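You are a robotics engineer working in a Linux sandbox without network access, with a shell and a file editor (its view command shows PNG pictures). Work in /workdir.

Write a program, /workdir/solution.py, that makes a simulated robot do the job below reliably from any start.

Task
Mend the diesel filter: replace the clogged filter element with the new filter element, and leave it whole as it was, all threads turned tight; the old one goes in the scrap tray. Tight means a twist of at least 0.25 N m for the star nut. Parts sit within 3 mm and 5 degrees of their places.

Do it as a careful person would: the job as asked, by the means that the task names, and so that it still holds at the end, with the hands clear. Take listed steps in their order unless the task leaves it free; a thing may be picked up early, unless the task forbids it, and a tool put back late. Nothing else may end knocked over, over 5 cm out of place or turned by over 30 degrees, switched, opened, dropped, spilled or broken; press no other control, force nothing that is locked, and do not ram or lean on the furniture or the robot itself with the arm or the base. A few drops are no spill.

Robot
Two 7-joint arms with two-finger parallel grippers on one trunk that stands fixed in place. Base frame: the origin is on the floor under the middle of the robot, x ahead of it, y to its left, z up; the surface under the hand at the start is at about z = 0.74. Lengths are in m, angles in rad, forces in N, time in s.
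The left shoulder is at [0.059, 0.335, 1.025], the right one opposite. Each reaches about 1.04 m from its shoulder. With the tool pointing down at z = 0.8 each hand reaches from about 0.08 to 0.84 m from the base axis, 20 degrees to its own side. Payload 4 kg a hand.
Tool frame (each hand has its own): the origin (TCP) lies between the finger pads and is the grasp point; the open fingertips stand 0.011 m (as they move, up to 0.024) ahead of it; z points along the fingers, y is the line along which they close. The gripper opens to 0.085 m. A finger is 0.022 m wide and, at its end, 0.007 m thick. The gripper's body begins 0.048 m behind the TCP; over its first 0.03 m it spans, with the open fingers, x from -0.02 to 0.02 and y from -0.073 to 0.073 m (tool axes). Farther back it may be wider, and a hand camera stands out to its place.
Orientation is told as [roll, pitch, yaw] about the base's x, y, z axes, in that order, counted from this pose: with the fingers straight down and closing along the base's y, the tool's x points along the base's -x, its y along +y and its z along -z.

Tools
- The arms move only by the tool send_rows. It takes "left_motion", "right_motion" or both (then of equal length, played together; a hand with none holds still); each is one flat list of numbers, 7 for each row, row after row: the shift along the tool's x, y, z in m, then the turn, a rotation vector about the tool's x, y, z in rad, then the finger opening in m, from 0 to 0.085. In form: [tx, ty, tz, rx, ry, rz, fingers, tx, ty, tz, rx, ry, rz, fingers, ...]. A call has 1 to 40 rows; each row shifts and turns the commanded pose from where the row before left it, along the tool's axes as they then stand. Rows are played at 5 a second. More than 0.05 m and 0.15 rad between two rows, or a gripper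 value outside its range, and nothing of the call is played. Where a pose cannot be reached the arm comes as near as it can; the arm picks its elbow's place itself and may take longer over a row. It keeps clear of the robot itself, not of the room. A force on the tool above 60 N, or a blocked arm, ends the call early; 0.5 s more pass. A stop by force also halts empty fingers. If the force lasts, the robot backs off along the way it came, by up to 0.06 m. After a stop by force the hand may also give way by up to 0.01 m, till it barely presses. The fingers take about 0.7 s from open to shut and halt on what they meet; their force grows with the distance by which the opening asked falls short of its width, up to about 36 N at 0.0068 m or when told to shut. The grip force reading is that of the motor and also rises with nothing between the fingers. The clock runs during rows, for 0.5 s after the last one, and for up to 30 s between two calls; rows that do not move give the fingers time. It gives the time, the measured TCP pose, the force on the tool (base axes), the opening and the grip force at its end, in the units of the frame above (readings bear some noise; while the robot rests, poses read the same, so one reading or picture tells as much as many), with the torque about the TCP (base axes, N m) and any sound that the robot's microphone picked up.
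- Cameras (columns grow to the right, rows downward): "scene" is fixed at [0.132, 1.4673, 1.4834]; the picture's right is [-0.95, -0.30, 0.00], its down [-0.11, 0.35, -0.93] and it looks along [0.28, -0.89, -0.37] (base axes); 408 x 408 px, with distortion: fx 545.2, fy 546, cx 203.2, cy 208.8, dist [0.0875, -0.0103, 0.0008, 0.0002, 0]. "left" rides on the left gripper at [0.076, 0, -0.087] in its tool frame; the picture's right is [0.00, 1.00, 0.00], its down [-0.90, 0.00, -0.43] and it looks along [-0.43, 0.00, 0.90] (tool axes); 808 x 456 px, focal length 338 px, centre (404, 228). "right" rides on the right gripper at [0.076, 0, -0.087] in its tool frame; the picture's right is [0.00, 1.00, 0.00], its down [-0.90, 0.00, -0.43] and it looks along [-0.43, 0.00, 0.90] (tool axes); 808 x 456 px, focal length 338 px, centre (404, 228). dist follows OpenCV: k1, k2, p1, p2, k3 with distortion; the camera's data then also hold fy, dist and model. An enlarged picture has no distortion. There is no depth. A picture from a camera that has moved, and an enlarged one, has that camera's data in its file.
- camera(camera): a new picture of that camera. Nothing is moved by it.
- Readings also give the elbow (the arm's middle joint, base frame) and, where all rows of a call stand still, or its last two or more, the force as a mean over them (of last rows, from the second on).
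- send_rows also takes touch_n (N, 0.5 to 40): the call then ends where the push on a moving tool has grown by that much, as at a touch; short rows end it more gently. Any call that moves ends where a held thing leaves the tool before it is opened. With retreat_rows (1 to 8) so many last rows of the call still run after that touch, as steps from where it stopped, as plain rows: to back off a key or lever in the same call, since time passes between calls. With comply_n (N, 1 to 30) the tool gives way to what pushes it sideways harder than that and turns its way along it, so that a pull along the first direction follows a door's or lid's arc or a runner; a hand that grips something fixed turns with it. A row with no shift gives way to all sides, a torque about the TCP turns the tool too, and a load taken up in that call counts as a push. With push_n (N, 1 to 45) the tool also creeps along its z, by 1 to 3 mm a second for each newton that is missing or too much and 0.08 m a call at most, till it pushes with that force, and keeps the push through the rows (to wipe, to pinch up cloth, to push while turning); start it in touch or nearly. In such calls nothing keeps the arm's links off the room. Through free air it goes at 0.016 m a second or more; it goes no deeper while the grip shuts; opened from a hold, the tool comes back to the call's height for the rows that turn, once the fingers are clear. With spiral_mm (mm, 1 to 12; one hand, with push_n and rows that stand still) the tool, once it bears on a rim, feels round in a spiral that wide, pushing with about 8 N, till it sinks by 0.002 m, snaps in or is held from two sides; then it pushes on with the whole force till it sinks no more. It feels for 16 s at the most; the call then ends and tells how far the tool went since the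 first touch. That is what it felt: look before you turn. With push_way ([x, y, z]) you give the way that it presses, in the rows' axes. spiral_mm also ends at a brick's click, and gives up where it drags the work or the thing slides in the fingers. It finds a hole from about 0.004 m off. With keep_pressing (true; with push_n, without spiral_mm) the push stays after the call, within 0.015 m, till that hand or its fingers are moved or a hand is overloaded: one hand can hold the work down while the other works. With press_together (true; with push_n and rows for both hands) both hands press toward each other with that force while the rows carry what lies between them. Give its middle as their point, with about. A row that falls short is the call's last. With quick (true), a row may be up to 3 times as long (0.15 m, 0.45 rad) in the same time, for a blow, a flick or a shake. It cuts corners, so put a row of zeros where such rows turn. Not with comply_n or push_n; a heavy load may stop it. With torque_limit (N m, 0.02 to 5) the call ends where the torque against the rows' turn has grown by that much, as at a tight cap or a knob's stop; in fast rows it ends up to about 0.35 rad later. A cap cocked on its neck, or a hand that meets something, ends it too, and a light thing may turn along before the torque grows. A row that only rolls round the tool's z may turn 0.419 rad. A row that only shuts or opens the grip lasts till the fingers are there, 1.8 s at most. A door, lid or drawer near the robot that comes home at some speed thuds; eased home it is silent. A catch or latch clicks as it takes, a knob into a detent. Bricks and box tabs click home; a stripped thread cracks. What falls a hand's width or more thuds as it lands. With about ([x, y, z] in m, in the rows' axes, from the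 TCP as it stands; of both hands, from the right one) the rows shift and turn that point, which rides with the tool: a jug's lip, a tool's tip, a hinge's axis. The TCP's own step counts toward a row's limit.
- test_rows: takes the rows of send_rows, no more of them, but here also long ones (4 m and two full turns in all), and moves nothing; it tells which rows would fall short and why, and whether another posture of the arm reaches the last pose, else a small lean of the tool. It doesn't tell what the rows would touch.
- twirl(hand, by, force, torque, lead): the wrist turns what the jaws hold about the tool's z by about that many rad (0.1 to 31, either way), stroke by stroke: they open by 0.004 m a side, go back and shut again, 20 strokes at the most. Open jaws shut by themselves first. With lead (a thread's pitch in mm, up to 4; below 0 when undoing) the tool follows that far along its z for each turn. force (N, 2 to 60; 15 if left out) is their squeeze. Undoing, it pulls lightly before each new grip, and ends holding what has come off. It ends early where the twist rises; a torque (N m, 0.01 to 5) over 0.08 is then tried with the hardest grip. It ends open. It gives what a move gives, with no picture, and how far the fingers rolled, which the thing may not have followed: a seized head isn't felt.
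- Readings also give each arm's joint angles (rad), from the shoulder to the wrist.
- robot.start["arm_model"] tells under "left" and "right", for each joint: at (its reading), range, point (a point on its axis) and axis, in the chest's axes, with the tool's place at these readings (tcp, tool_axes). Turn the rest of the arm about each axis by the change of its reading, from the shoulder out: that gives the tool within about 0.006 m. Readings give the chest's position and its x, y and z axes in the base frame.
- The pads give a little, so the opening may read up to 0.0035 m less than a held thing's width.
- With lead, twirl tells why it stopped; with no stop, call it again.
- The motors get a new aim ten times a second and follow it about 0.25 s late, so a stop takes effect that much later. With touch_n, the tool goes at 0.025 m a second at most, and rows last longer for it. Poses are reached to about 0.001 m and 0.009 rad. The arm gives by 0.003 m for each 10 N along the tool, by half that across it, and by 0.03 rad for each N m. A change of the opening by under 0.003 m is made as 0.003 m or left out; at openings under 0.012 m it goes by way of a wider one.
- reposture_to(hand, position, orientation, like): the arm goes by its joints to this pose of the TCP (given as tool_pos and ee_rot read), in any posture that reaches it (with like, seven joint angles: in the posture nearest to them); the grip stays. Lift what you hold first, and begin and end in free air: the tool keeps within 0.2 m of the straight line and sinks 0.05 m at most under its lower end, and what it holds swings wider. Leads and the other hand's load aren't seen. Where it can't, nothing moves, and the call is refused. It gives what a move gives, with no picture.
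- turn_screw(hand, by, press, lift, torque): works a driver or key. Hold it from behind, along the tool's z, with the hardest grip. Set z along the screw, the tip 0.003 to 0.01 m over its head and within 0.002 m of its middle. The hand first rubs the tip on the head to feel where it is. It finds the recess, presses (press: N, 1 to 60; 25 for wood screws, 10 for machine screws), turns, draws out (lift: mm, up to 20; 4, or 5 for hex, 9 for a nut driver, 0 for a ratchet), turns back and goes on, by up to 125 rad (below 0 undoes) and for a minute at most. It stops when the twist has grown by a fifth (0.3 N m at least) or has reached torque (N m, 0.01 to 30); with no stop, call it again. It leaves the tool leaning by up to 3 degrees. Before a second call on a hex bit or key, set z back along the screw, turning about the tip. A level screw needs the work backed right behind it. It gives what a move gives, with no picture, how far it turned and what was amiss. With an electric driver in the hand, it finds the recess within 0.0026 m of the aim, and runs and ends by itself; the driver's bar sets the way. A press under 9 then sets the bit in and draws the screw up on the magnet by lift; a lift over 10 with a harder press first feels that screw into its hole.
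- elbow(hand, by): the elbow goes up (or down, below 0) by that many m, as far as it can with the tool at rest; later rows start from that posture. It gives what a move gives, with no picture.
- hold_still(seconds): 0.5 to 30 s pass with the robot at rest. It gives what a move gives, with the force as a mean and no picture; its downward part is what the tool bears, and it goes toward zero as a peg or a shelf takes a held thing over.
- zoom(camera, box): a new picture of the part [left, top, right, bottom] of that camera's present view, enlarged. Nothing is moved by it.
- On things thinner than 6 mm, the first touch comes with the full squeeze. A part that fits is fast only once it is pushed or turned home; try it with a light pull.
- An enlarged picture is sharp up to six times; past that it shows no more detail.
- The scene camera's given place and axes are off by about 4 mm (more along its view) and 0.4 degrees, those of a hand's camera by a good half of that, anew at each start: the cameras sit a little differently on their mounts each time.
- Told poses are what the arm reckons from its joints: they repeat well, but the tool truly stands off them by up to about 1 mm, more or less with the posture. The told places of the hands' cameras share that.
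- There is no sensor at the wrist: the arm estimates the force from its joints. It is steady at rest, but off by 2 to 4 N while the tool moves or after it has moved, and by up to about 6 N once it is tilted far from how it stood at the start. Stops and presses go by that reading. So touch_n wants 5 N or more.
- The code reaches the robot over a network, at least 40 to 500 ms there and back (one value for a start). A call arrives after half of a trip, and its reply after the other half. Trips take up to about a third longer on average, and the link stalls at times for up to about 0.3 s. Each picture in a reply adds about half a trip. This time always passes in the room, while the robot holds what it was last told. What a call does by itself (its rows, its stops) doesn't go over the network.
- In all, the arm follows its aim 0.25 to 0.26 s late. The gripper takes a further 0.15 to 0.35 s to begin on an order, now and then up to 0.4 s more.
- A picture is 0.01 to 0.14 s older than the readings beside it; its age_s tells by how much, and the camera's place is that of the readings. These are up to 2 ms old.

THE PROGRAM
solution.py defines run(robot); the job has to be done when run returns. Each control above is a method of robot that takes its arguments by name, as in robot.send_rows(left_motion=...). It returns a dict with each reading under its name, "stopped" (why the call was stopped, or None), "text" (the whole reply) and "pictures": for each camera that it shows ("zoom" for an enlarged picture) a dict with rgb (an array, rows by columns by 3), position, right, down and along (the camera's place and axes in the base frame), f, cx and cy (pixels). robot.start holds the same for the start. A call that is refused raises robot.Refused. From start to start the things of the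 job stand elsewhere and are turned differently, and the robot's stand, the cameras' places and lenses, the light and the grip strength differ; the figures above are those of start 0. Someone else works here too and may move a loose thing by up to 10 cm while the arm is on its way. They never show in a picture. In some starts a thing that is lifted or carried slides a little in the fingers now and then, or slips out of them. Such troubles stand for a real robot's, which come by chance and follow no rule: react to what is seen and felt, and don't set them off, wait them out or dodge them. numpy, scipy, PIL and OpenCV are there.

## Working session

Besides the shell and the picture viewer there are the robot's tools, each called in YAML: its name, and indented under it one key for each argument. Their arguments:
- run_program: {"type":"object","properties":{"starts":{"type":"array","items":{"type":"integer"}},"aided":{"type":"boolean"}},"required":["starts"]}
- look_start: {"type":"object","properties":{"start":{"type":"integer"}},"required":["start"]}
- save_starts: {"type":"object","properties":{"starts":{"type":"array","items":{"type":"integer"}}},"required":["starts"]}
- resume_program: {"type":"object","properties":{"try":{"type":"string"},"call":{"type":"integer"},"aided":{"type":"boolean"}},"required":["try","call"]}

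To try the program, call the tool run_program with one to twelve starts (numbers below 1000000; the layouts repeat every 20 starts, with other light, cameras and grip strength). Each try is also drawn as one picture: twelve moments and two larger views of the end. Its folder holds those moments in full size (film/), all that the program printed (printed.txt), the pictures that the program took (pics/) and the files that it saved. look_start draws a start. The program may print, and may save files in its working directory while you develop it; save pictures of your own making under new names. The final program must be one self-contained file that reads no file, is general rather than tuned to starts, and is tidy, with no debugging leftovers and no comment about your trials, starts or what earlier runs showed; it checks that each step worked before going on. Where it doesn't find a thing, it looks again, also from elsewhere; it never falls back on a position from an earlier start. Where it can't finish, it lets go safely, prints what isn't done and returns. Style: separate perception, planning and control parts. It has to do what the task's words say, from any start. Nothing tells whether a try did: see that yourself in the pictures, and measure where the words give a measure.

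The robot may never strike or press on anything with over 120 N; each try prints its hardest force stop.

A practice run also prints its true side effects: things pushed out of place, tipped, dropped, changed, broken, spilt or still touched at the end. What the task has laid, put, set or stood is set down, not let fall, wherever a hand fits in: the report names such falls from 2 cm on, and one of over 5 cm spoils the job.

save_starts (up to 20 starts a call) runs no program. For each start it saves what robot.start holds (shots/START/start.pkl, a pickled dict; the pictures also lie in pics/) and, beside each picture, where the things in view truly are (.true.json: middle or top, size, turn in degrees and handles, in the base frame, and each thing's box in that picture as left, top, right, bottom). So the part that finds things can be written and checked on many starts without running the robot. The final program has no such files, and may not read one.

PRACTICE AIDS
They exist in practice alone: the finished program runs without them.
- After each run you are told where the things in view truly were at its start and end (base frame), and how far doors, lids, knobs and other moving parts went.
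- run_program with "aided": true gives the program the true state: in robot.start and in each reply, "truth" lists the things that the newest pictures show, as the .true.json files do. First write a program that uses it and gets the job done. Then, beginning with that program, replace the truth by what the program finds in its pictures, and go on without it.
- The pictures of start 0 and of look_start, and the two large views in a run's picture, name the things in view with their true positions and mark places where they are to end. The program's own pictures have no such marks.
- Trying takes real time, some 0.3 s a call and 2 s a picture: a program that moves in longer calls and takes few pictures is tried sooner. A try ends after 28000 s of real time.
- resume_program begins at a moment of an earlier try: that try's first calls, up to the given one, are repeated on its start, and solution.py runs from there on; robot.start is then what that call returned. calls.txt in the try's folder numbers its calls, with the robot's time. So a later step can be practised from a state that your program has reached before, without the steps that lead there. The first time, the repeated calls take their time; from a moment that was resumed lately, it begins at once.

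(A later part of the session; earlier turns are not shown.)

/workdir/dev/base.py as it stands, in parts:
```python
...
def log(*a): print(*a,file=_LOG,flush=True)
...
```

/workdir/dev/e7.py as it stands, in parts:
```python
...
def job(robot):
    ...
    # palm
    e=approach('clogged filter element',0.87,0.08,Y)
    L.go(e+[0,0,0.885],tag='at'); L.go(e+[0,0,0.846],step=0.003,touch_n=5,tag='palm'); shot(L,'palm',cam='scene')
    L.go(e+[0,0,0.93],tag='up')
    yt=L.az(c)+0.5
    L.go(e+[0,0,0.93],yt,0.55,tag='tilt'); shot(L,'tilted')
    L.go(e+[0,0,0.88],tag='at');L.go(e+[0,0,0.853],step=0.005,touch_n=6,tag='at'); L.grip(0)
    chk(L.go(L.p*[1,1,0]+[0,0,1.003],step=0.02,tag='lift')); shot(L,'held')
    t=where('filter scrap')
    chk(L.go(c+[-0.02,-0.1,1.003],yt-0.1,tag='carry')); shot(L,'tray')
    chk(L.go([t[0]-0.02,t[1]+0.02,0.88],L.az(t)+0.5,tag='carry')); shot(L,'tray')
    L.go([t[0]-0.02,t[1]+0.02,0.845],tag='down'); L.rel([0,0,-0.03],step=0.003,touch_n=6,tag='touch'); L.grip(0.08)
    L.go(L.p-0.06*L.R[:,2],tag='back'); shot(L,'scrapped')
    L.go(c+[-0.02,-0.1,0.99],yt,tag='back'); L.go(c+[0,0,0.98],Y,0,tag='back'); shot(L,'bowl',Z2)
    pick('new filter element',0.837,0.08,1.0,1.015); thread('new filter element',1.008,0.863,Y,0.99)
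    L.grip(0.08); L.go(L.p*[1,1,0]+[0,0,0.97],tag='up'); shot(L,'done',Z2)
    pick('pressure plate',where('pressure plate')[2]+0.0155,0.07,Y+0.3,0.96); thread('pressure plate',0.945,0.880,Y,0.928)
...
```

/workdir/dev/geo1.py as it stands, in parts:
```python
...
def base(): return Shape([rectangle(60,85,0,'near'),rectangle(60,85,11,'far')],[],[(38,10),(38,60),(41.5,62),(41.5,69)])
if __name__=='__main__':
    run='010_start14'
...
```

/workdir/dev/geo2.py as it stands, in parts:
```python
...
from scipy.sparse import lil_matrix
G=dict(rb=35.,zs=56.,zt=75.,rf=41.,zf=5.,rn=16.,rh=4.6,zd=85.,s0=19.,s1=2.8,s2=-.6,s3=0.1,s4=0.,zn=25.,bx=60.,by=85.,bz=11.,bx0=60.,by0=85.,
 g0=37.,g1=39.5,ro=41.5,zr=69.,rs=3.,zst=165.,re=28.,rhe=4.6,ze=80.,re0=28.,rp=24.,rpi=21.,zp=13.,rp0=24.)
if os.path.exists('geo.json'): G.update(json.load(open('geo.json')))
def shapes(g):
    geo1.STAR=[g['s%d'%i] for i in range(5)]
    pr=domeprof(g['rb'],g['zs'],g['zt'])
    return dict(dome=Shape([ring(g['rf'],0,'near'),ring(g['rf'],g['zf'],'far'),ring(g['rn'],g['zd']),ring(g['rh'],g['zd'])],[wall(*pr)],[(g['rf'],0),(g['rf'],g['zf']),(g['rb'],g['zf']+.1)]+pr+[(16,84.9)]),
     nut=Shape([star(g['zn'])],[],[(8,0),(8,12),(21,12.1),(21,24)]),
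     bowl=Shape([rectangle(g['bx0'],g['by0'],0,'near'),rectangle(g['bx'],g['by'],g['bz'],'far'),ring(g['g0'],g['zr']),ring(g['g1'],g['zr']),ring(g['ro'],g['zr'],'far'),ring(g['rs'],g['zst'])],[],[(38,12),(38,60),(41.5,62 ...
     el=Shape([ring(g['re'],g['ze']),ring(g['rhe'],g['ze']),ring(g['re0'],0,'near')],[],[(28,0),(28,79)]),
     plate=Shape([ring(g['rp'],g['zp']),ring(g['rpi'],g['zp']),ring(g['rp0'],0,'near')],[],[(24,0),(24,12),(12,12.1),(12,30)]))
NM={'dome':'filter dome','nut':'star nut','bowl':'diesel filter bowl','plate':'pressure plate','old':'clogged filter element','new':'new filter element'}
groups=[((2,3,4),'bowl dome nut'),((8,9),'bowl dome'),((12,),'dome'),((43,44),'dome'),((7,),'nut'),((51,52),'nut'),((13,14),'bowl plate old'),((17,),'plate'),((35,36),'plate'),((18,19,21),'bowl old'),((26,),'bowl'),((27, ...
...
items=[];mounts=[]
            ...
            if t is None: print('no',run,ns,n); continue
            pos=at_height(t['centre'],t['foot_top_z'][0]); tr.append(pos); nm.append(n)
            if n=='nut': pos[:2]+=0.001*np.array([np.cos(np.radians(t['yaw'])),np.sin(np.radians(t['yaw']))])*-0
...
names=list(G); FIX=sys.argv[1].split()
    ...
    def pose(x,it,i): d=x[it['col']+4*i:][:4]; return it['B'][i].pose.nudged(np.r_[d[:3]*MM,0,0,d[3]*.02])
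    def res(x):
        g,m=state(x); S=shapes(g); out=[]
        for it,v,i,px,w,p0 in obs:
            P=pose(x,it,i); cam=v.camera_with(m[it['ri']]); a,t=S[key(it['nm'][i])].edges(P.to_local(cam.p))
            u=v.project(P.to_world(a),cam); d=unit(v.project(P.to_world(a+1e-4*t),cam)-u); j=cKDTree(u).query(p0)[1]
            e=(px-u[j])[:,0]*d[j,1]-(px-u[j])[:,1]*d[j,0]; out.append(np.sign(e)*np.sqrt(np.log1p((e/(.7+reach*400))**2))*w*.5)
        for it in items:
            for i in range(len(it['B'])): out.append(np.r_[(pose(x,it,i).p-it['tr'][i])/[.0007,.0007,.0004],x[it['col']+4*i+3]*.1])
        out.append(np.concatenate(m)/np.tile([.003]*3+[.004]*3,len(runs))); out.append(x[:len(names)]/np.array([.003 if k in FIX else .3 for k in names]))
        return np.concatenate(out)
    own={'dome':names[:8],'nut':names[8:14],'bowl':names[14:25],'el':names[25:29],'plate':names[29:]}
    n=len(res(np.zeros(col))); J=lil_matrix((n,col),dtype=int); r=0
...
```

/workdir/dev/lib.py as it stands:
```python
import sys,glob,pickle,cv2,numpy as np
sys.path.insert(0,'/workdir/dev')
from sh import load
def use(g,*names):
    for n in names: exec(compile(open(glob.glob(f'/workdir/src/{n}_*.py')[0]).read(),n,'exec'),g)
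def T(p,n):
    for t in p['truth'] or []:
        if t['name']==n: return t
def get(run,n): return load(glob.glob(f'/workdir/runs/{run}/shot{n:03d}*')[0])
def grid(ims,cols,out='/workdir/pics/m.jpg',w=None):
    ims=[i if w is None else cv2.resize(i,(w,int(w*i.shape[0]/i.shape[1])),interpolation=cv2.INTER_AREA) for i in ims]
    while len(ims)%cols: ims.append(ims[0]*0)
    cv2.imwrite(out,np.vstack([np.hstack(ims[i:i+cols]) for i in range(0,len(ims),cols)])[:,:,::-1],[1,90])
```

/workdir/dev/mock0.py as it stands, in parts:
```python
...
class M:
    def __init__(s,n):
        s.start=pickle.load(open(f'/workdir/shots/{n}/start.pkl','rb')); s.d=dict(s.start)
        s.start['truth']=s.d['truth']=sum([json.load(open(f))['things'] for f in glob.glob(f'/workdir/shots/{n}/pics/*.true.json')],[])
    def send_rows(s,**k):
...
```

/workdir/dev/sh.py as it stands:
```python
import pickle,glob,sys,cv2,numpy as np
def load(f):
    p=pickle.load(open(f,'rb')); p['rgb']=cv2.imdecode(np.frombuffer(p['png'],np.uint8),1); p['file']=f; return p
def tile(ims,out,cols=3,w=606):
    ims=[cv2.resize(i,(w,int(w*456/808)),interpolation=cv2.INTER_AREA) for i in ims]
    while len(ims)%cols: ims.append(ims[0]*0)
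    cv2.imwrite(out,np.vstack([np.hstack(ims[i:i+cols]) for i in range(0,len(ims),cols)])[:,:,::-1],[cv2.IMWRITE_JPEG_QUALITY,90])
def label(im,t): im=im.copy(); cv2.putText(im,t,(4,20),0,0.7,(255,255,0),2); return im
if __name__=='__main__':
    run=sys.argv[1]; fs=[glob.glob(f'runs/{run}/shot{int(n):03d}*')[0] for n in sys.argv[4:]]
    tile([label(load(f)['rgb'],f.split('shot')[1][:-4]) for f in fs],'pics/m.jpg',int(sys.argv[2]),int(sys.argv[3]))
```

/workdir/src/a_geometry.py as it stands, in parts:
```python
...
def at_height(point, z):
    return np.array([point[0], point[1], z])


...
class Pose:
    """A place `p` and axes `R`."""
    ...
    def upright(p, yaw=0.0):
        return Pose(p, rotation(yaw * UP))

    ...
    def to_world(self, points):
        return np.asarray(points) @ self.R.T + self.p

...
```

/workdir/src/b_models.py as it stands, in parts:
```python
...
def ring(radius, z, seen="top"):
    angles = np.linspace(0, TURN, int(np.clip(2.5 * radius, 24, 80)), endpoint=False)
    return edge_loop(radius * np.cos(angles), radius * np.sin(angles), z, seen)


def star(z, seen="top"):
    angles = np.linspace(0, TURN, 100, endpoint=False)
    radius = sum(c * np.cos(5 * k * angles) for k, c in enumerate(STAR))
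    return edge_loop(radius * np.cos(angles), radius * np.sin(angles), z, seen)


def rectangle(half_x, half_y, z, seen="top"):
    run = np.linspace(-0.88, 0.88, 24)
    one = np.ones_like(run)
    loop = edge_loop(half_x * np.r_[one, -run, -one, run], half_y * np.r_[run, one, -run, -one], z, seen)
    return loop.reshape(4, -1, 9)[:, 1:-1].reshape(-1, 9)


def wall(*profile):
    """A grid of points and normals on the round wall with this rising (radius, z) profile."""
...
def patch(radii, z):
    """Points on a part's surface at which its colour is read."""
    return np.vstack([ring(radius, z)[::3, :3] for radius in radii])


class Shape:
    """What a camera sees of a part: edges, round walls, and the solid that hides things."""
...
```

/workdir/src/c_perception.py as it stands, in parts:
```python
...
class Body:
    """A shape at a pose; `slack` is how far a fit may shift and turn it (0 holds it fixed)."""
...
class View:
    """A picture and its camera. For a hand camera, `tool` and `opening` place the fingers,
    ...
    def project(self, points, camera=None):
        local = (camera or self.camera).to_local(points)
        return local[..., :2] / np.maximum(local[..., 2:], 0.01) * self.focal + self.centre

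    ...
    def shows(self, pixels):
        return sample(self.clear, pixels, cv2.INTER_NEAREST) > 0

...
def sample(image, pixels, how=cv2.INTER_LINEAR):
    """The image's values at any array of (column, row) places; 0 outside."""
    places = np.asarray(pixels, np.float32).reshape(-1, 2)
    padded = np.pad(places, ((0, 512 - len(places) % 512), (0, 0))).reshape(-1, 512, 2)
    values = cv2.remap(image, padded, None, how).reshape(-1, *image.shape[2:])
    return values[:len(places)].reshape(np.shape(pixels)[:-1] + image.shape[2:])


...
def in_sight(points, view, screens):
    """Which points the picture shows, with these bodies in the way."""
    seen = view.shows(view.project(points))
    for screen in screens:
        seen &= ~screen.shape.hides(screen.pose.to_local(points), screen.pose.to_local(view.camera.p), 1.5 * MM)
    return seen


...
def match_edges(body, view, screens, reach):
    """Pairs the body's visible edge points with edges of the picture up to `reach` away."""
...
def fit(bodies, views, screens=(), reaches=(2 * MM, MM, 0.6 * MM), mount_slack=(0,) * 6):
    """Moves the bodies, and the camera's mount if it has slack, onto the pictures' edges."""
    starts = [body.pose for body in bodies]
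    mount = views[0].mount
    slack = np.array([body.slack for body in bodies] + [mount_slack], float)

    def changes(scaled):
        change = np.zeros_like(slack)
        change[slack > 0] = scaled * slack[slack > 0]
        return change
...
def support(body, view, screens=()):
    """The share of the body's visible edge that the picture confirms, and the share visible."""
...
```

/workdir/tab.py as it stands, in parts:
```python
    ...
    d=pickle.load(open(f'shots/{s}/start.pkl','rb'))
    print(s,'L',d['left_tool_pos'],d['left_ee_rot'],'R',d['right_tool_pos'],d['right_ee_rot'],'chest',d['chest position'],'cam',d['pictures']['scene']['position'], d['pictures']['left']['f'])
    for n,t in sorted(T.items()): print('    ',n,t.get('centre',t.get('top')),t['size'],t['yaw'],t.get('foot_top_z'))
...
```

View /workdir/pics/m.jpg

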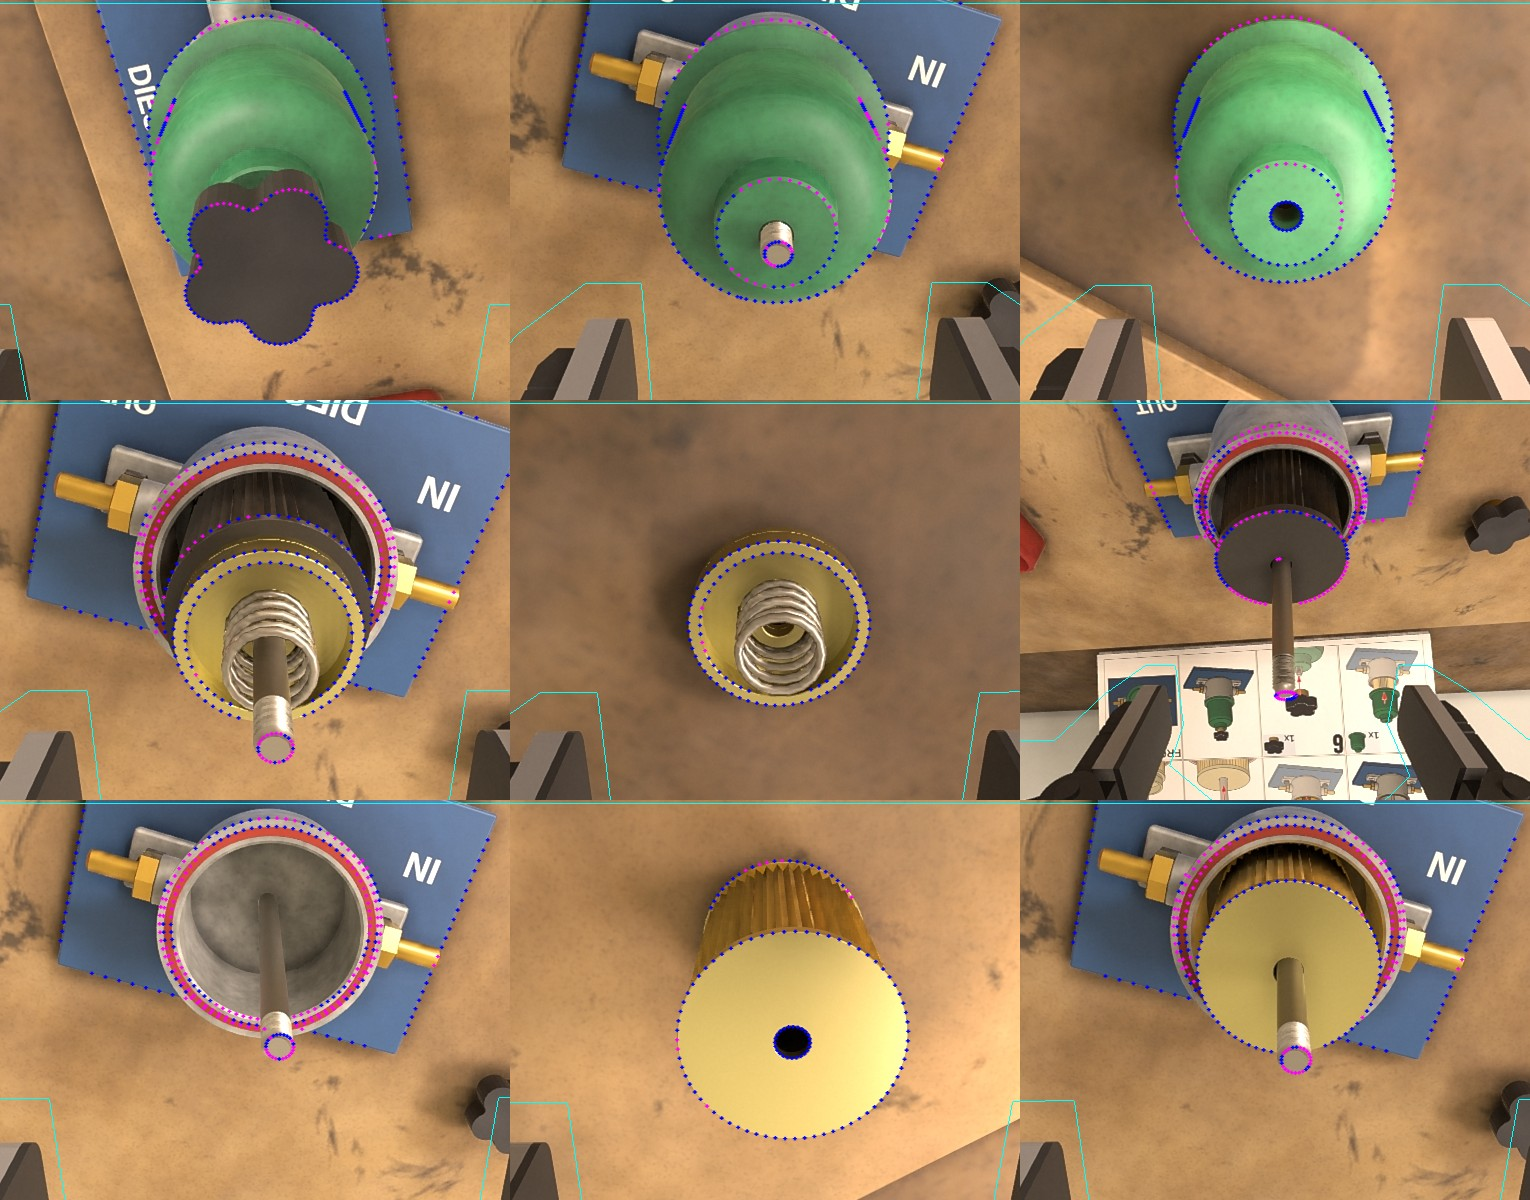

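```bash
cd /workdir/dev; python - <<'E'
import json
G=json.load(open('geo.json')); G.update(zr=73,g0=35.8,g1=38.4,ro=41,rs=3.0,rf=41,zf=10,rn=15.8,re0=28,rp0=24,bx0=60)
G={**{'zf0':3.},**G}; json.dump(G,open('geo.json','w'))
s=open('geo2.py').read()
s=s.replace("G=dict(rb","G=dict(zf0=3.,rb").replace("ring(g['rf'],0,'near')","ring(g['rf'],g['zf0'],'near')").replace("[(g['rf'],0),","[(g['rf'],g['zf0']),")
s=s.replace("names[:8],'nut':names[8:14],'bowl':names[14:25],'el':names[25:29],'plate':names[29:]","names[:9],'nut':names[9:15],'bowl':names[15:26],'el':names[26:30],'plate':names[30:]").replace("else .3 for","else 1 for").replace("[(28,0),(28,79)]","[(27,0),(27,79)]").replace("[(24,0),(24,12)","[(23,0),(23,12)").replace("(41.5,68),(4,68.1)","(41,72),(4,72.1)")
open('geo2.py','w').write(s)
E
python geo2.py "zd ze zn zp zst" | tail -20
```

```text
5 0.0444
{'zf0': 8.91, 'rb': 33.35, 'zs': 57.04, 'zt': 76.68, 'rf': 40.5, 'zf': 11.02, 'rn': 15.18, 'rh': 4.25, 'zd': 85.0, 's0': 18.42, 's1': 2.65, 's2': -0.56, 's3': 0.13, 's4': -0.01, 'zn': 25.0, 'bx': 59.33, 'by': 84.23, 'bz': 11.81, 'bx0': 59.3, 'by0': 85.0, 'g0': 35.18, 'g1': 37.96, 'ro': 40.7, 'zr': 75.31, 'rs': 3.02, 'zst': 165.0, 're': 27.7, 'rhe': 4.22, 'ze': 80.0, 're0': 27.21, 'rp': 23.71, 'rpi': 20.69, 'zp': 13.0, 'rp0': 22.69}
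[[-4.36  1.97  2.58 -4.97 -1.01  0.91]
 [-1.35  0.39  3.88 -2.02 -2.86  4.47]
 [-1.67 -2.95  4.25 -0.97  3.72  7.04]]
(2, 3, 4) [('bowl', [-0.1, -0.4, 0.1], 1.0), ('dome', [0.0, -0.5, -0.0], 0.76), ('nut', [0.2, -0.6, -0.1], 0.77)]
(8, 9) [('bowl', [0.2, -0.2, 0.1], 0.81), ('dome', [-0.0, -0.3, -0.1], 0.64)]
(12,) [('dome', [-0.1, -0.2, 0.1], 0.84)]
(43, 44) [('dome', [-0.0, -0.1, 0.2], 0.88)]
(7,) [('nut', [0.2, -0.4, 0.1], 0.94)]
(51, 52) [('nut', [0.0, -0.4, 0.0], 0.98)]
(13, 14) [('bowl', [0.5, -0.2, -0.2], 0.93), ('plate', [0.2, -0.3, 0.0], 0.93), ('old', [-0.4, -0.6, -0.1], 0.79)]
(17,) [('plate', [0.4, -0.8, -0.1], 0.88)]
(35, 36) [('plate', [0.5, -0.8, 0.0], 0.87)]
(18, 19, 21) [('bowl', [0.5, -0.4, -0.3], 0.72), ('old', [-0.2, -0.6, -0.3], 0.92)]
(26,) [('bowl', [0.7, 0.5, -0.1], 0.94)]
(27, 28) [('new', [0.4, -0.6, -0.3], 0.85)]
(34,) [('bowl', [0.3, 0.1, -0.1], 0.93), ('new', [-0.3, -0.3, 0.0], 0.97)]
(42,) [('bowl', [0.7, -0.3, -0.1], 0.94), ('new', [-0.0, -0.6, 0.0], 0.89), ('plate', [0.1, -0.5, 0.0], 0.87)]
(50,) [('bowl', [0.4, -0.1, 0.1], 0.87), ('dome', [-0.2, -0.6, 0.1], 0.7)]
```

View /workdir/pics/m.jpg

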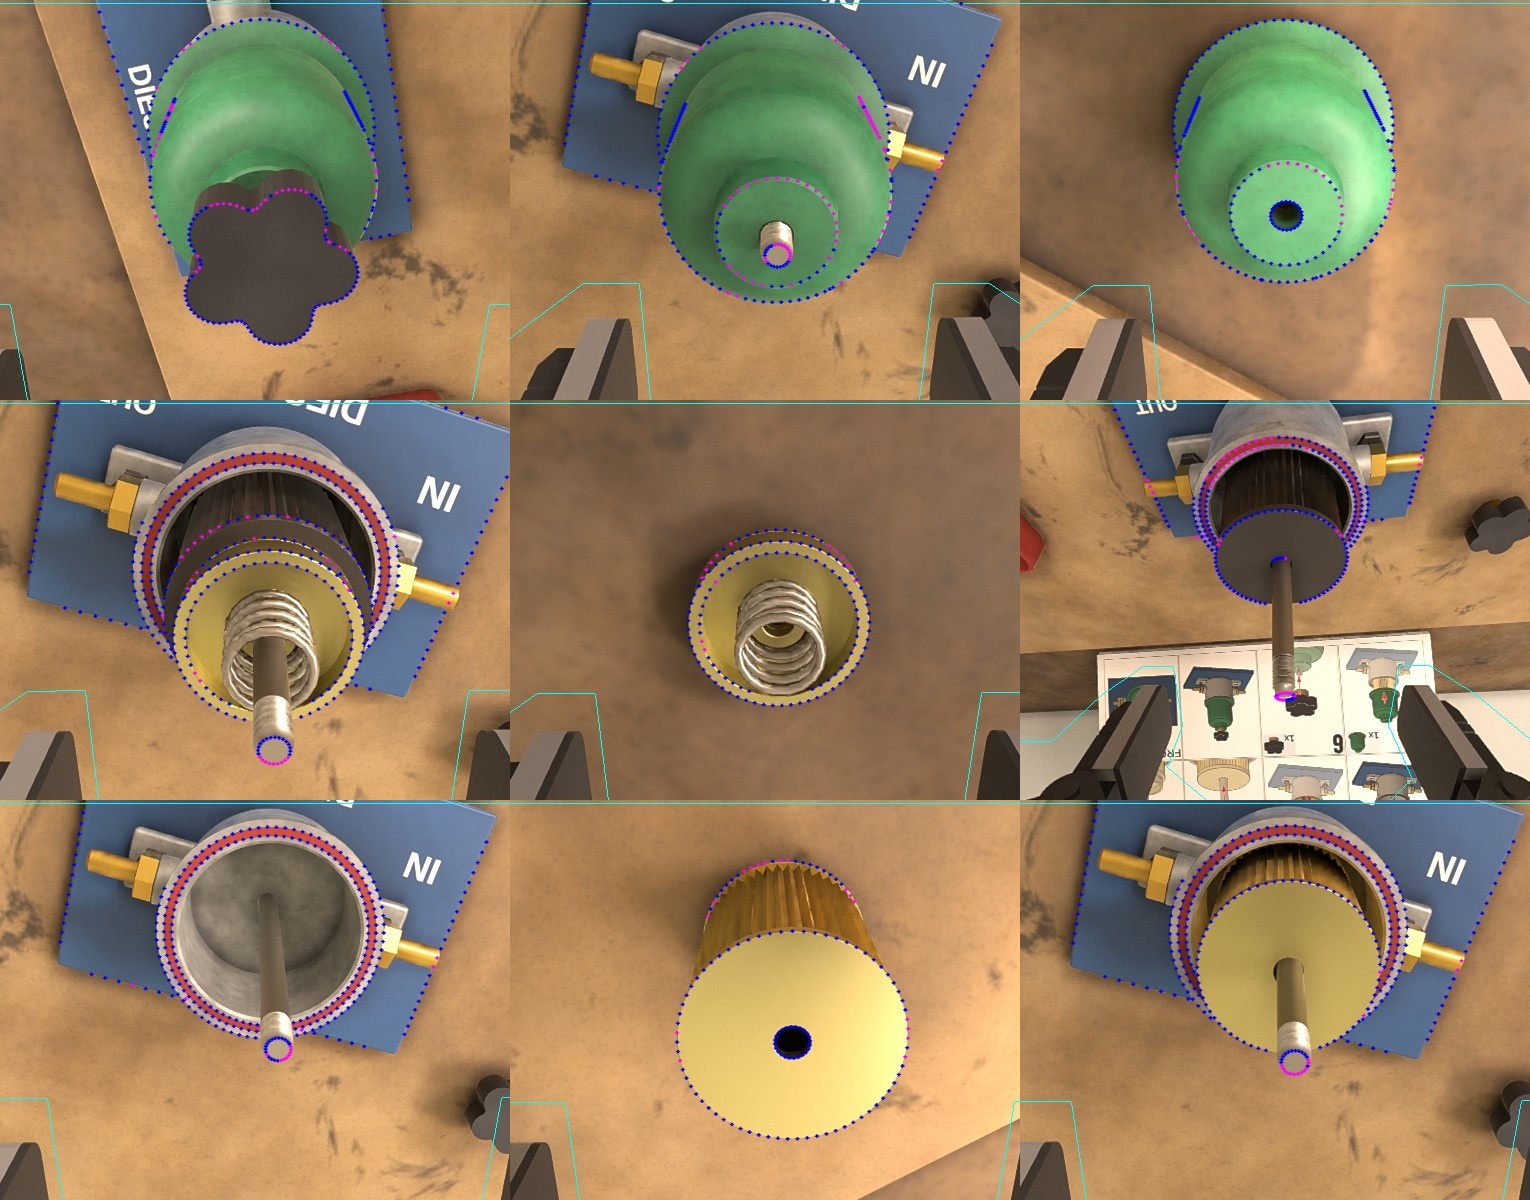

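```bash
cd /workdir/dev; python - <<'E'
import json
G=json.load(open('geo.json'))
for k in 'rb rf rn rh s0 s1 g0 g1 ro rs rhe re0 rpi rp0'.split(): G[k]*=1.011
G.update(re=28,rp=24,bx=60,by=85,bx0=60,by0=85,rf=41); json.dump(G,open('geo.json','w'))
E
python geo2.py "zd ze zn zp zst re rp bx by by0" | tail -20
```

```text
5 0.0372
{'zf0': 8.29, 'rb': 33.68, 'zs': 56.68, 'zt': 76.43, 'rf': 40.93, 'zf': 10.19, 'rn': 15.21, 'rh': 4.31, 'zd': 85.0, 's0': 18.63, 's1': 2.68, 's2': -0.56, 's3': 0.13, 's4': -0.01, 'zn': 25.0, 'bx': 60.0, 'by': 85.0, 'bz': 10.69, 'bx0': 59.77, 'by0': 85.0, 'g0': 35.48, 'g1': 38.28, 'ro': 41.04, 'zr': 74.97, 'rs': 3.01, 'zst': 165.0, 're': 28.0, 'rhe': 4.26, 'ze': 80.0, 're0': 27.57, 'rp': 24.0, 'rpi': 20.9, 'zp': 13.0, 'rp0': 22.84}
[[-3.47  2.03  1.22 -4.7  -2.17  0.47]
 [-0.26  0.6   2.31 -2.22 -2.67  6.52]
 [-0.54 -3.06  2.82 -0.69  1.74  5.36]]
(2, 3, 4) [('bowl', [-0.2, -0.3, 0.1], 0.9), ('dome', [0.0, -0.5, 0.0], 0.79), ('nut', [0.2, -0.6, -0.1], 0.77)]
(8, 9) [('bowl', [0.3, -0.2, 0.1], 0.87), ('dome', [0.2, -0.3, -0.0], 0.76)]
(12,) [('dome', [-0.1, -0.2, 0.0], 0.85)]
(43, 44) [('dome', [0.0, -0.1, 0.2], 0.86)]
(7,) [('nut', [0.2, -0.4, 0.0], 0.95)]
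(51, 52) [('nut', [0.1, -0.4, 0.0], 0.98)]
(13, 14) [('bowl', [0.4, -0.3, -0.1], 0.94), ('plate', [0.2, -0.3, -0.0], 0.92), ('old', [-0.5, -0.5, -0.1], 0.74)]
(17,) [('plate', [0.3, -0.8, -0.2], 0.89)]
(35, 36) [('plate', [0.4, -0.8, -0.0], 0.88)]
(18, 19, 21) [('bowl', [0.4, -0.4, -0.0], 0.49), ('old', [-0.2, -0.6, -0.2], 0.35)]
(26,) [('bowl', [0.6, 0.4, -0.1], 0.95)]
(27, 28) [('new', [0.3, -0.7, -0.3], 0.85)]
(34,) [('bowl', [0.3, 0.1, -0.1], 0.93), ('new', [-0.4, -0.3, -0.1], 0.95)]
(42,) [('bowl', [0.6, -0.3, -0.0], 0.94), ('new', [-0.1, -0.6, -0.0], 0.97), ('plate', [0.1, -0.6, -0.1], 0.89)]
(50,) [('bowl', [0.4, -0.1, 0.1], 0.9), ('dome', [-0.0, -0.6, 0.1], 0.74)]
```

```bash
cd /workdir
cat >> src/b_models.py <<'E'
@dataclass(eq=False)
class Part:
    """A thing of the job: its shape, where and what its colour is, and how it is gripped."""
    name: str
    shape: Shape
    patch: np.ndarray
    colour: str
    height: float
    radius: float
    period: float = 0.0         # yaw after which it looks the same; 0 for round parts
    seat: float = 0.0           # its foot above the filter's foot when it is in place
    grip_height: float = 0.0    # the TCP above its foot
    grip_width: float = 0.0


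STAR = (18.63, 2.68, -0.56, 0.13)
DOME_WALL = [(33.7, 12)] + [(16 + 17.7 * np.cos(a), 56.7 + 19.7 * np.sin(a)) for a in np.linspace(0, np.pi / 2, 12)]
CARTRIDGE = Shape([ring(28, 80), ring(4.3, 80), ring(27.6, 0, "near")], [wall((27.5, 6), (27.5, 74))],
                  [(27.3, 0), (27.3, 79)])

BOARD = Part("board", Shape([rectangle(160, 400, 12)]), rectangle(120, 340, 12)[:, :3], "wood",
             12 * MM, 430 * MM, period=TURN / 2)
TRAY = Part("scrap tray", Shape([rectangle(65, 75, 0, "near"), rectangle(65, 75, 30, "far")]),
            rectangle(56, 66, 24)[::3, :3], "red", 30 * MM, 95 * MM, period=TURN / 2)
BOWL = Part("filter bowl",
            Shape([rectangle(59.8, 85, 0, "near"), rectangle(60, 85, 10.7, "far"), ring(35.5, 75), ring(38.3, 75),
                   ring(41, 75, "far"), ring(3, 165)],
                  solid=[(38, 12), (38, 64), (41, 66), (41, 74), (4, 74.1), (4, 164)]),
            rectangle(54, 79, 11)[::2, :3], "blue", 165 * MM, 100 * MM, period=TURN / 2)
OLD_ELEMENT = Part("clogged element", CARTRIDGE, patch((12, 22), 80), "dark", 80 * MM, 28 * MM,
                   seat=26 * MM, grip_height=75 * MM, grip_width=56 * MM)
NEW_ELEMENT = Part("new element", CARTRIDGE, patch((12, 22), 80), "brass", 80 * MM, 28 * MM,
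                   seat=26 * MM, grip_height=85 * MM, grip_width=56 * MM)
PLATE = Part("pressure plate",
             Shape([ring(24, 13), ring(20.9, 13), ring(23.5, 2, "near")],
                   solid=[(23, 0), (23, 12), (12, 12.1), (12, 30)]),
             patch((22.5,), 13), "brass", 30 * MM, 24 * MM, seat=106 * MM, grip_height=22 * MM, grip_width=47 * MM)
DOME = Part("dome",
            Shape([ring(41, 8.3, "near"), ring(41, 10.2, "far"), ring(15.3, 85), ring(4.3, 85)], [wall(*DOME_WALL)],
                  [(33, 0), (33, 8), (41, 8.3), (41, 10.2), *DOME_WALL, (15.3, 84.5)]),
            patch((25,), 73), "green", 85 * MM, 41 * MM, seat=69 * MM, grip_height=97 * MM, grip_width=31.5 * MM)
NUT = Part("star nut", Shape([star(25)], solid=[(8, 0), (8, 12), (21, 12.1), (21, 24)]),
           patch((5, 12), 25), "dark", 25 * MM, 22 * MM,
           period=TURN / 5, seat=154 * MM, grip_height=30 * MM, grip_width=39.6 * MM)


E
cat > dev/ds.py <<'E'
# dataset helpers: truth poses of parts in stored shots, calibrated mounts
from lib import *
import os,json
use(globals(),'a','b','c')
TN={'filter dome':DOME,'star nut':NUT,'diesel filter bowl':BOWL,'pressure plate':PLATE,'clogged filter element':OLD_ELEMENT,'new filter element':NEW_ELEMENT,'filter job board':BOARD,'filter scrap':TRAY}
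def truth(ts):
    out={}
    for t in ts or []:
        P=TN.get(t['name'])
        if P is None: continue
        yaw=np.radians(t['yaw']+(90 if P in(BOWL,BOARD,TRAY) else 0))
        out[P]=(Pose.upright(np.array(t['top'])-[0,0,.004] if P is TRAY else at_height(t['centre'],t['foot_top_z'][0]),yaw),t.get('tilt',0))
    return out
def mk(p,mount=np.zeros(6)): return View(p,Pose(p['tcp'],p['R']),p['width'],mount)
def draw(p,v,bodies,screens=(),txt=''):
    im=p['rgb'].copy(); cs,_=cv2.findContours(v.clear,cv2.RETR_LIST,cv2.CHAIN_APPROX_SIMPLE); cv2.drawContours(im,cs,-1,(0,255,255),1)
    for i,b in enumerate(bodies):
        pts,nm,f,off,con=match_edges(b,v,[*screens,*bodies[:i],*bodies[i+1:]],MM)
        for u,o,c in zip(v.project(b.pose.to_world(pts)),off,con):
            cv2.circle(im,(int(u[0]*16),int(u[1]*16)),20,(0,0,255) if abs(o)<1 and c>.05 else (255,0,255),-1,cv2.LINE_AA,4)
    cv2.putText(im,txt,(4,20),0,.7,(255,255,0),2)
    return im
RUNS=sorted(r for r in os.listdir('/workdir/runs') if r[:3] in('009','010','011'))
def shots(run): return [load(f) for f in sorted(glob.glob(f'/workdir/runs/{run}/shot*.pkl'))]
def start(n):
    s=pickle.load(open(f'/workdir/shots/{n}/start.pkl','rb')); p=dict(s['pictures']['left'])
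    p.update(tcp=s['left_tool_pos'],R=Rotation.from_euler('xyz',s['left_ee_rot']).as_matrix()@TOOL_DOWN,width=s['left_width'],cam='left',tag='start',file=str(n),truth=sum([json.load(open(f))['things'] for f in glob.glob(f'/workdir/shots/{n}/pics/*.true.json')],[]))
    return p
MOUNTS=pickle.load(open('/workdir/dev/mounts.pkl','rb'))
if __name__=='__main__':
    for run in RUNS:
        ps=[p for p in shots(run) if p['tag']=='calib']; vs=[mk(p) for p in ps]; t={}
        for p in ps: t.update(truth(p['truth']))
        B=[Body(P.shape,t[P][0],(.005,.005,.0005,0,0,.05 if P.period else 0)) for P in (BOWL,DOME,NUT)]
        fit(B,vs,reaches=np.array([6,4,3,2,1,.6])*MM,mount_slack=(.003,)*3+(.004,)*3); MOUNTS[run]=vs[0].mount
        print(run,len(ps),np.round(vs[0].mount*1e3,1),[np.round((b.pose.p-t[P][0].p)*1e3,1).tolist() for b,P in zip(B,(BOWL,DOME,NUT))],[round(min(float(support(b,v,[o for o in B if o is not b])[0]) for v in vs),2) for b in B])
    pickle.dump(MOUNTS,open('/workdir/dev/mounts.pkl','wb'))
E
cd dev; time python ds.py
cat > col.py <<'E'
from ds import *
from collections import defaultdict
S=defaultdict(list)
def uv(c): c=c+4.; return np.stack([np.log(c[...,0]/c[...,1]),np.log(c[...,2]/c[...,1])],-1)
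for run in RUNS:
    p0=start(int(run.split('start')[1])); v=mk(p0); t=truth(p0['truth']); pts=t[BOARD][0].to_world(BOARD.patch); px=v.project(pts); wood=np.median(uv(sample(v.rgb,px[v.shows(px)])),0); S['wood abs'].append([*wood,0,run])
    for p in [p0]+shots(run):
        if p['cam']!='left': continue
        v=mk(p,MOUNTS[run]); t=truth(p['truth']); B={P:Body(P.shape,q[0]) for P,q in t.items()}; lum=np.median(v.rgb[v.clear>0].mean(1))
        for P,(q,tilt) in t.items():
            if tilt>3: continue
            pts=q.to_world(P.patch); k=in_sight(pts,v,[b for Q,b in B.items() if Q is not P])
            if k.mean()<.5: continue
            c=sample(v.rgb,v.project(pts[k])); S[P.name].append([*(np.median(uv(c),0)-wood),np.log(np.median(c.mean(1))/lum),run+' '+p['file'][-22:]])
for k,a in S.items():
    x=np.array([r[:3] for r in a]); print(k,len(a)); print(np.round(np.percentile(x,[0,2,10,50,90,98,100],axis=0).T,2))
pickle.dump(dict(S),open('col.pkl','wb'))
E
python col.py
```

```text
009_start13 3 [-0.5 -0.9  2.6 -5.1 -0.1 -0. ] [[-0.7, -0.1, 0.1], [-0.8, 0.1, 0.2], [-0.9, 0.2, -0.2]] [0.93, 0.66, 0.71]
009_start4 3 [-0.4 -1.2  0.2 -0.2 -0.9 -0. ] [[0.9, 0.8, 0.2], [0.9, 0.7, -0.0], [0.8, 0.6, -0.1]] [0.93, 0.65, 0.73]
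009_start7 3 [-0.5  0.3 -0.1  0.2  0.3 -0.4] [[-2.0, 0.2, 0.1], [-1.7, 0.2, 0.1], [-1.7, 1.1, -0.2]] [0.93, 0.73, 0.76]
009_start9 3 [ 3.  -2.9 -5.9  0.2  0.   0.7] [[0.0, -2.0, 0.2], [-0.2, -1.9, 0.0], [-0.5, -1.0, -0.5]] [0.95, 0.56, 0.69]
010_start0 3 [-3.1  1.9  1.  -4.1 -2.   0.1] [[0.1, -1.0, 0.1], [0.1, -1.0, 0.1], [0.1, -0.1, -0.2]] [0.95, 0.7, 0.74]
010_start12 3 [-0.4  0.1  2.5 -1.1 -3.1 -0.1] [[1.7, -1.1, 0.1], [1.5, -1.0, 0.1], [1.4, 0.0, -0.1]] [0.92, 0.72, 0.72]
010_start14 3 [-0.7 -3.6  2.5 -1.2  3.3  0.3] [[-0.1, -0.5, 0.2], [0.1, -0.6, -0.2], [0.2, -0.7, -0.0]] [0.93, 0.64, 0.77]
010_start3 3 [-0.6 -1.4 -2.6 -1.1  0.5  0.1] [[-1.2, -0.6, 0.3], [-1.1, -0.4, -0.4], [-1.1, 0.7, 0.0]] [0.93, 0.71, 0.8]
011_start1 3 [-1.4 -0.7  0.3 -3.  -1.4 -0.2] [[-1.4, 0.4, 0.2], [-1.2, 0.6, -0.3], [-1.1, 0.7, 0.2]] [0.93, 0.81, 0.75]
011_start10 3 [-2.5 -1.7 -2.   1.7 -0.2  0.3] [[0.9, 0.2, 0.1], [1.1, 0.2, -0.1], [1.0, 1.0, -0.1]] [0.96, 0.76, 0.78]
011_start11 3 [ 2.3 -0.6 -1.  -0.6 -0.3  0.1] [[-0.5, 1.0, 0.1], [-0.5, 1.1, -0.0], [-0.6, 1.9, -0.1]] [0.91, 0.81, 0.69]
011_start15 3 [-1.7  1.6 -0.5  1.1 -2.  -0.6] [[-0.7, -0.8, 0.2], [-0.4, -0.9, -0.4], [-0.4, -1.1, 0.1]] [0.94, 0.73, 0.69]
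011_start16 3 [-0.2  2.2 -5.8  0.2 -1.7 -0.5] [[-0.1, 1.3, 0.0], [0.2, 1.4, -0.4], [0.2, 2.1, 0.2]] [0.94, 0.75, 0.77]
011_start17 3 [-1.5 -1.1 -3.  -0.1  5.   0.1] [[-0.6, 0.2, -0.0], [-0.6, 0.2, -0.1], [-0.8, 1.1, 0.1]] [0.91, 0.69, 0.76]
011_start18 3 [ 3.7 -0.4 -3.9  1.6 -3.6 -0. ] [[-0.6, 0.9, 0.3], [-0.5, 0.9, -0.5], [-0.7, 1.8, 0.0]] [0.94, 0.69, 0.64]
011_start2 3 [ 2.7 -0.8 -5.4  0.6  2.8  0.7] [[-1.0, -0.4, 0.0], [-1.1, -0.2, -0.2], [-1.1, 0.8, 0.0]] [0.92, 0.58, 0.63]
011_start3 3 [-0.7 -1.2 -2.8 -1.5  1.  -0. ] [[-1.1, -0.7, 0.2], [-1.0, -0.5, -0.5], [-1.1, 0.5, 0.2]] [0.87, 0.78, 0.78]
011_start4 3 [-0.5 -1.1 -0.4 -0.3 -0.6  0.2] [[0.9, 0.7, 0.3], [0.8, 0.6, -0.4], [0.8, 0.5, 0.2]] [0.95, 0.77, 0.72]
011_start6 3 [-1.1  0.3 -3.8 -3.8  0.5  0. ] [[-0.5, 1.2, 0.3], [-0.3, 1.1, -0.4], [-0.3, 2.1, 0.0]] [0.95, 0.7, 0.67]
011_start8 3 [-1.3 -0.1 -5.1 -1.8  2.4  0. ] [[-0.7, 0.8, 0.0], [-0.6, 1.0, -0.5], [-0.6, 1.8, 0.3]] [0.91, 0.88, 0.69]
real	0m12.533s
user	0m19.695s
sys	0m0.429s
Traceback (most recent call last):
  File "/workdir/dev/col.py", line 6, in <module>
    p0=start(int(run.split('start')[1])); v=mk(p0); t=truth(p0['truth']); pts=t[BOARD][0].to_world(BOARD.patch); px=v.project(pts); wood=np.median(uv(sample(v.rgb,px[v.shows(px)])),0); S['wood abs'].append([*wood,0,run])
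                                                                              ~^^^^^^^
KeyError: Part(name='board', shape=<ds.Shape object at 0x7fef63515f90>, patch=array([[ 0.12      , -0.27318261,  0.012     ],
       [ 0.12      , -0.24716522,  0.012     ],
       [ 0.12      , -0.22114783,  0.012     ],
       [ 0.12      , -0.19513043,  0.012     ],
       [ 0.12      , -0.16911304,  0.012     ],
       [ 0.12      , -0.14309565,  0.012     ],
       [ 0.12      , -0.11707826,  0.012     ],
       [ 0.12      , -0.09106087,  0.012     ],
       [ 0.12      , -0.06504348,  0.012     ],
       [ 0.12      , -0.03902609,  0.012     ],
       [ 0.12      , -0.0130087 ,  0.012     ],
       [ 0.12      ,  0.0130087 ,  0.012     ],
       [ 0.12      ,  0.03902609,  0.012     ],
       [ 0.12      ,  0.06504348,  0.012     ],
       [ 0.12      ,  0.09106087,  0.012     ],
       [ 0.12      ,  0.11707826,  0.012     ],
       [ 0.12      ,  0.14309565,  0.012     ],
       [ 0.12      ,  0.16911304,  0.012     ],
       [ 0.12      ,  0.19513043,  0.012     ],
       [ 0.12      ,  0.22114783,  0.012     ],
       [ 0.12      ,  0.24716522,  0.012     ],
       [ 0.12      ,  0.27318261,  0.012     ],
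       [ 0.09641739,  0.34      ,  0.012     ],
       [ 0.08723478,  0.34      ,  0.012     ],
       [ 0.07805217,  0.34      ,  0.012     ],
       [ 0.06886957,  0.34      ,  0.012     ],
       [ 0.05968696,  0.34      ,  0.012     ],
       [ 0.05050435,  0.34      ,  0.012     ],
       [ 0.04132174,  0.34      ,  0.012     ],
       [ 0.03213913,  0.34      ,  0.012     ],
       [ 0.02295652,  0.34      ,  0.012     ],
       [ 0.01377391,  0.34      ,  0.012     ],
       [ 0.0045913 ,  0.34      ,  0.012     ],
       [-0.0045913 ,  0.34      ,  0.012     ],
       [-0.01377391,  0.34      ,  0.012     ],
       [-0.02295652,  0.34      ,  0.012     ],
       [-0.03213913,  0.34      ,  0.012     ],
       [-0.04132174,  0.34      ,  0.012     ],
       [-0.05050435,  0.34      ,  0.012     ],
       [-0.05968696,  0.34      ,  0.012     ],
       [-0.06886957,  0.34      ,  0.012     ],
       [-0.07805217,  0.34      ,  0.012     ],
       [-0.08723478,  0.34      ,  0.012     ],
       [-0.09641739,  0.34      ,  0.012     ],
       [-0.12      ,  0.27318261,  0.012     ],
       [-0.12      ,  0.24716522,  0.012     ],
       [-0.12      ,  0.22114783,  0.012     ],
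       [-0.12      ,  0.19513043,  0.012     ],
       [-0.12      ,  0.16911304,  0.012     ],
       [-0.12      ,  0.14309565,  0.012     ],
       [-0.12      ,  0.11707826,  0.012     ],
       [-0.12      ,  0.09106087,  0.012     ],
       [-0.12      ,  0.06504348,  0.012     ],
       [-0.12      ,  0.03902609,  0.012     ],
       [-0.12      ,  0.0130087 ,  0.012     ],
       [-0.12      , -0.0130087 ,  0.012     ],
       [-0.12      , -0.03902609,  0.012     ],
       [-0.12      , -0.06504348,  0.012     ],
       [-0.12      , -0.09106087,  0.012     ],
       [-0.12      , -0.11707826,  0.012     ],
       [-0.12      , -0.14309565,  0.012     ],
       [-0.12      , -0.16911304,  0.012     ],
       [-0.12      , -0.19513043,  0.012     ],
       [-0.12      , -0.22114783,  0.012     ],
       [-0.12      , -0.24716522,  0.012     ],
       [-0.12      , -0.27318261,  0.012     ],
       [-0.09641739, -0.34      ,  0.012     ],
       [-0.08723478, -0.34      ,  0.012     ],
       [-0.07805217, -0.34      ,  0.012     ],
       [-0.06886957, -0.34      ,  0.012     ],
       [-0.05968696, -0.34      ,  0.012     ],
       [-0.05050435, -0.34      ,  0.012     ],
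       [-0.04132174, -0.34      ,  0.012     ],
       [-0.03213913, -0.34      ,  0.012     ],
       [-0.02295652, -0.34      ,  0.012     ],
       [-0.01377391, -0.34      ,  0.012     ],
       [-0.0045913 , -0.34      ,  0.012     ],
       [ 0.0045913 , -0.34      ,  0.012     ],
       [ 0.01377391, -0.34      ,  0.012     ],
       [ 0.02295652, -0.34      ,  0.012     ],
       [ 0.03213913, -0.34      ,  0.012     ],
       [ 0.04132174, -0.34      ,  0.012     ],
       [ 0.05050435, -0.34      ,  0.012     ],
       [ 0.05968696, -0.34      ,  0.012     ],
       [ 0.06886957, -0.34      ,  0.012     ],
       [ 0.07805217, -0.34      ,  0.012     ],
       [ 0.08723478, -0.34      ,  0.012     ],
       [ 0.09641739, -0.34      ,  0.012     ]]), colour='wood', height=0.012, radius=0.43, period=3.141592653589793, seat=0.0, grip_height=0.0, grip_width=0.0)
```

```bash
cd /workdir/dev; sed -i 's/^@dataclass(eq=False)/@dataclass(eq=False, repr=False)/' ../src/b_models.py; sed -i 's/t\[BOARD\]\[0\].to_world(BOARD.patch)/(at_height(t[DOME][0].p,.74)+[.07,0,0]+BOARD.patch)/' col.py; python col.py 2>&1 | tail -40; python - <<'E'
import pickle,numpy as np,cv2
S=pickle.load(open('col.pkl','rb')); im=np.full((800,1000,3),255,np.uint8)
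C={'board':(150,110,40),'scrap tray':(255,0,0),'filter bowl':(0,0,255),'clogged element':(0,0,0),'new element':(255,190,0),'pressure plate':(255,0,255),'dome':(0,180,0),'star nut':(0,200,220)}
for k in np.arange(-1.5,1.6,.25):
    x=int(500+k*330); cv2.line(im,(x,0),(x,800),(220,220,220)); cv2.putText(im,'%.2f'%k,(x,12),0,.4,(0,0,0)); y=int(550-k*330); cv2.line(im,(0,y),(1000,y),(220,220,220)); cv2.putText(im,'%.2f'%k,(0,y),0,.4,(0,0,0))
for i,(k,c) in enumerate(C.items()):
    cv2.putText(im,k,(800,40+20*i),0,.5,c)
    for r in S.get(k,[]): cv2.circle(im,(int(500+r[0]*330),int(550-r[1]*330)),2,c,-1)
cv2.imwrite('../pics/m.png',im[:,:,::-1])
E
```

```text
wood abs 20
[[ 0.13  0.14  0.15  0.21  0.26  0.27  0.28]
 [-0.43 -0.43 -0.42 -0.37 -0.33 -0.31 -0.3 ]
 [ 0.    0.    0.    0.    0.    0.    0.  ]]
new element 245
[[-0.26 -0.24 -0.15 -0.13 -0.12 -0.12 -0.1 ]
 [-0.22 -0.21 -0.19 -0.17  0.04  0.39  0.41]
 [-0.1  -0.01  0.04  0.17  0.56  0.87  0.96]]
dome 166
[[-0.81 -0.79 -0.77 -0.7  -0.66 -0.56 -0.44]
 [-0.04 -0.04 -0.03 -0.01  0.03  0.06  0.08]
 [-0.44 -0.42 -0.37 -0.16  0.02  0.07  0.21]]
star nut 190
[[-0.2  -0.2  -0.19 -0.17 -0.16 -0.16 -0.16]
 [ 0.26  0.28  0.29  0.31  0.33  0.35  0.36]
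 [-1.02 -0.98 -0.77 -0.55 -0.29 -0.23 -0.04]]
scrap tray 44
[[ 0.59  0.59  0.63  0.8   0.86  0.89  0.91]
 [ 0.12  0.13  0.14  0.16  0.18  0.19  0.2 ]
 [-1.07 -1.05 -0.89 -0.56 -0.44 -0.41 -0.36]]
filter bowl 190
[[-0.58 -0.56 -0.55 -0.48 -0.45 -0.44 -0.25]
 [ 0.43  0.59  0.61  0.63  0.67  0.68  0.69]
 [-0.4  -0.35 -0.27 -0.16 -0.06  0.01  0.05]]
board 30
[[-0.02 -0.02 -0.01 -0.01  0.    0.    0.  ]
 [-0.02 -0.02 -0.01  0.    0.03  0.03  0.03]
 [ 0.05  0.06  0.08  0.1   0.16  0.19  0.21]]
pressure plate 43
[[-0.13 -0.13 -0.13 -0.13 -0.11 -0.1  -0.09]
 [-0.22 -0.21 -0.19 -0.17 -0.11 -0.1  -0.09]
 [-0.25 -0.18 -0.09  0.05  0.27  0.35  0.36]]
clogged element 27
[[-0.19 -0.19 -0.17 -0.15 -0.13 -0.13 -0.13]
 [ 0.21  0.21  0.22  0.23  0.26  0.27  0.27]
 [-0.73 -0.73 -0.71 -0.65 -0.17 -0.04 -0.01]]
```

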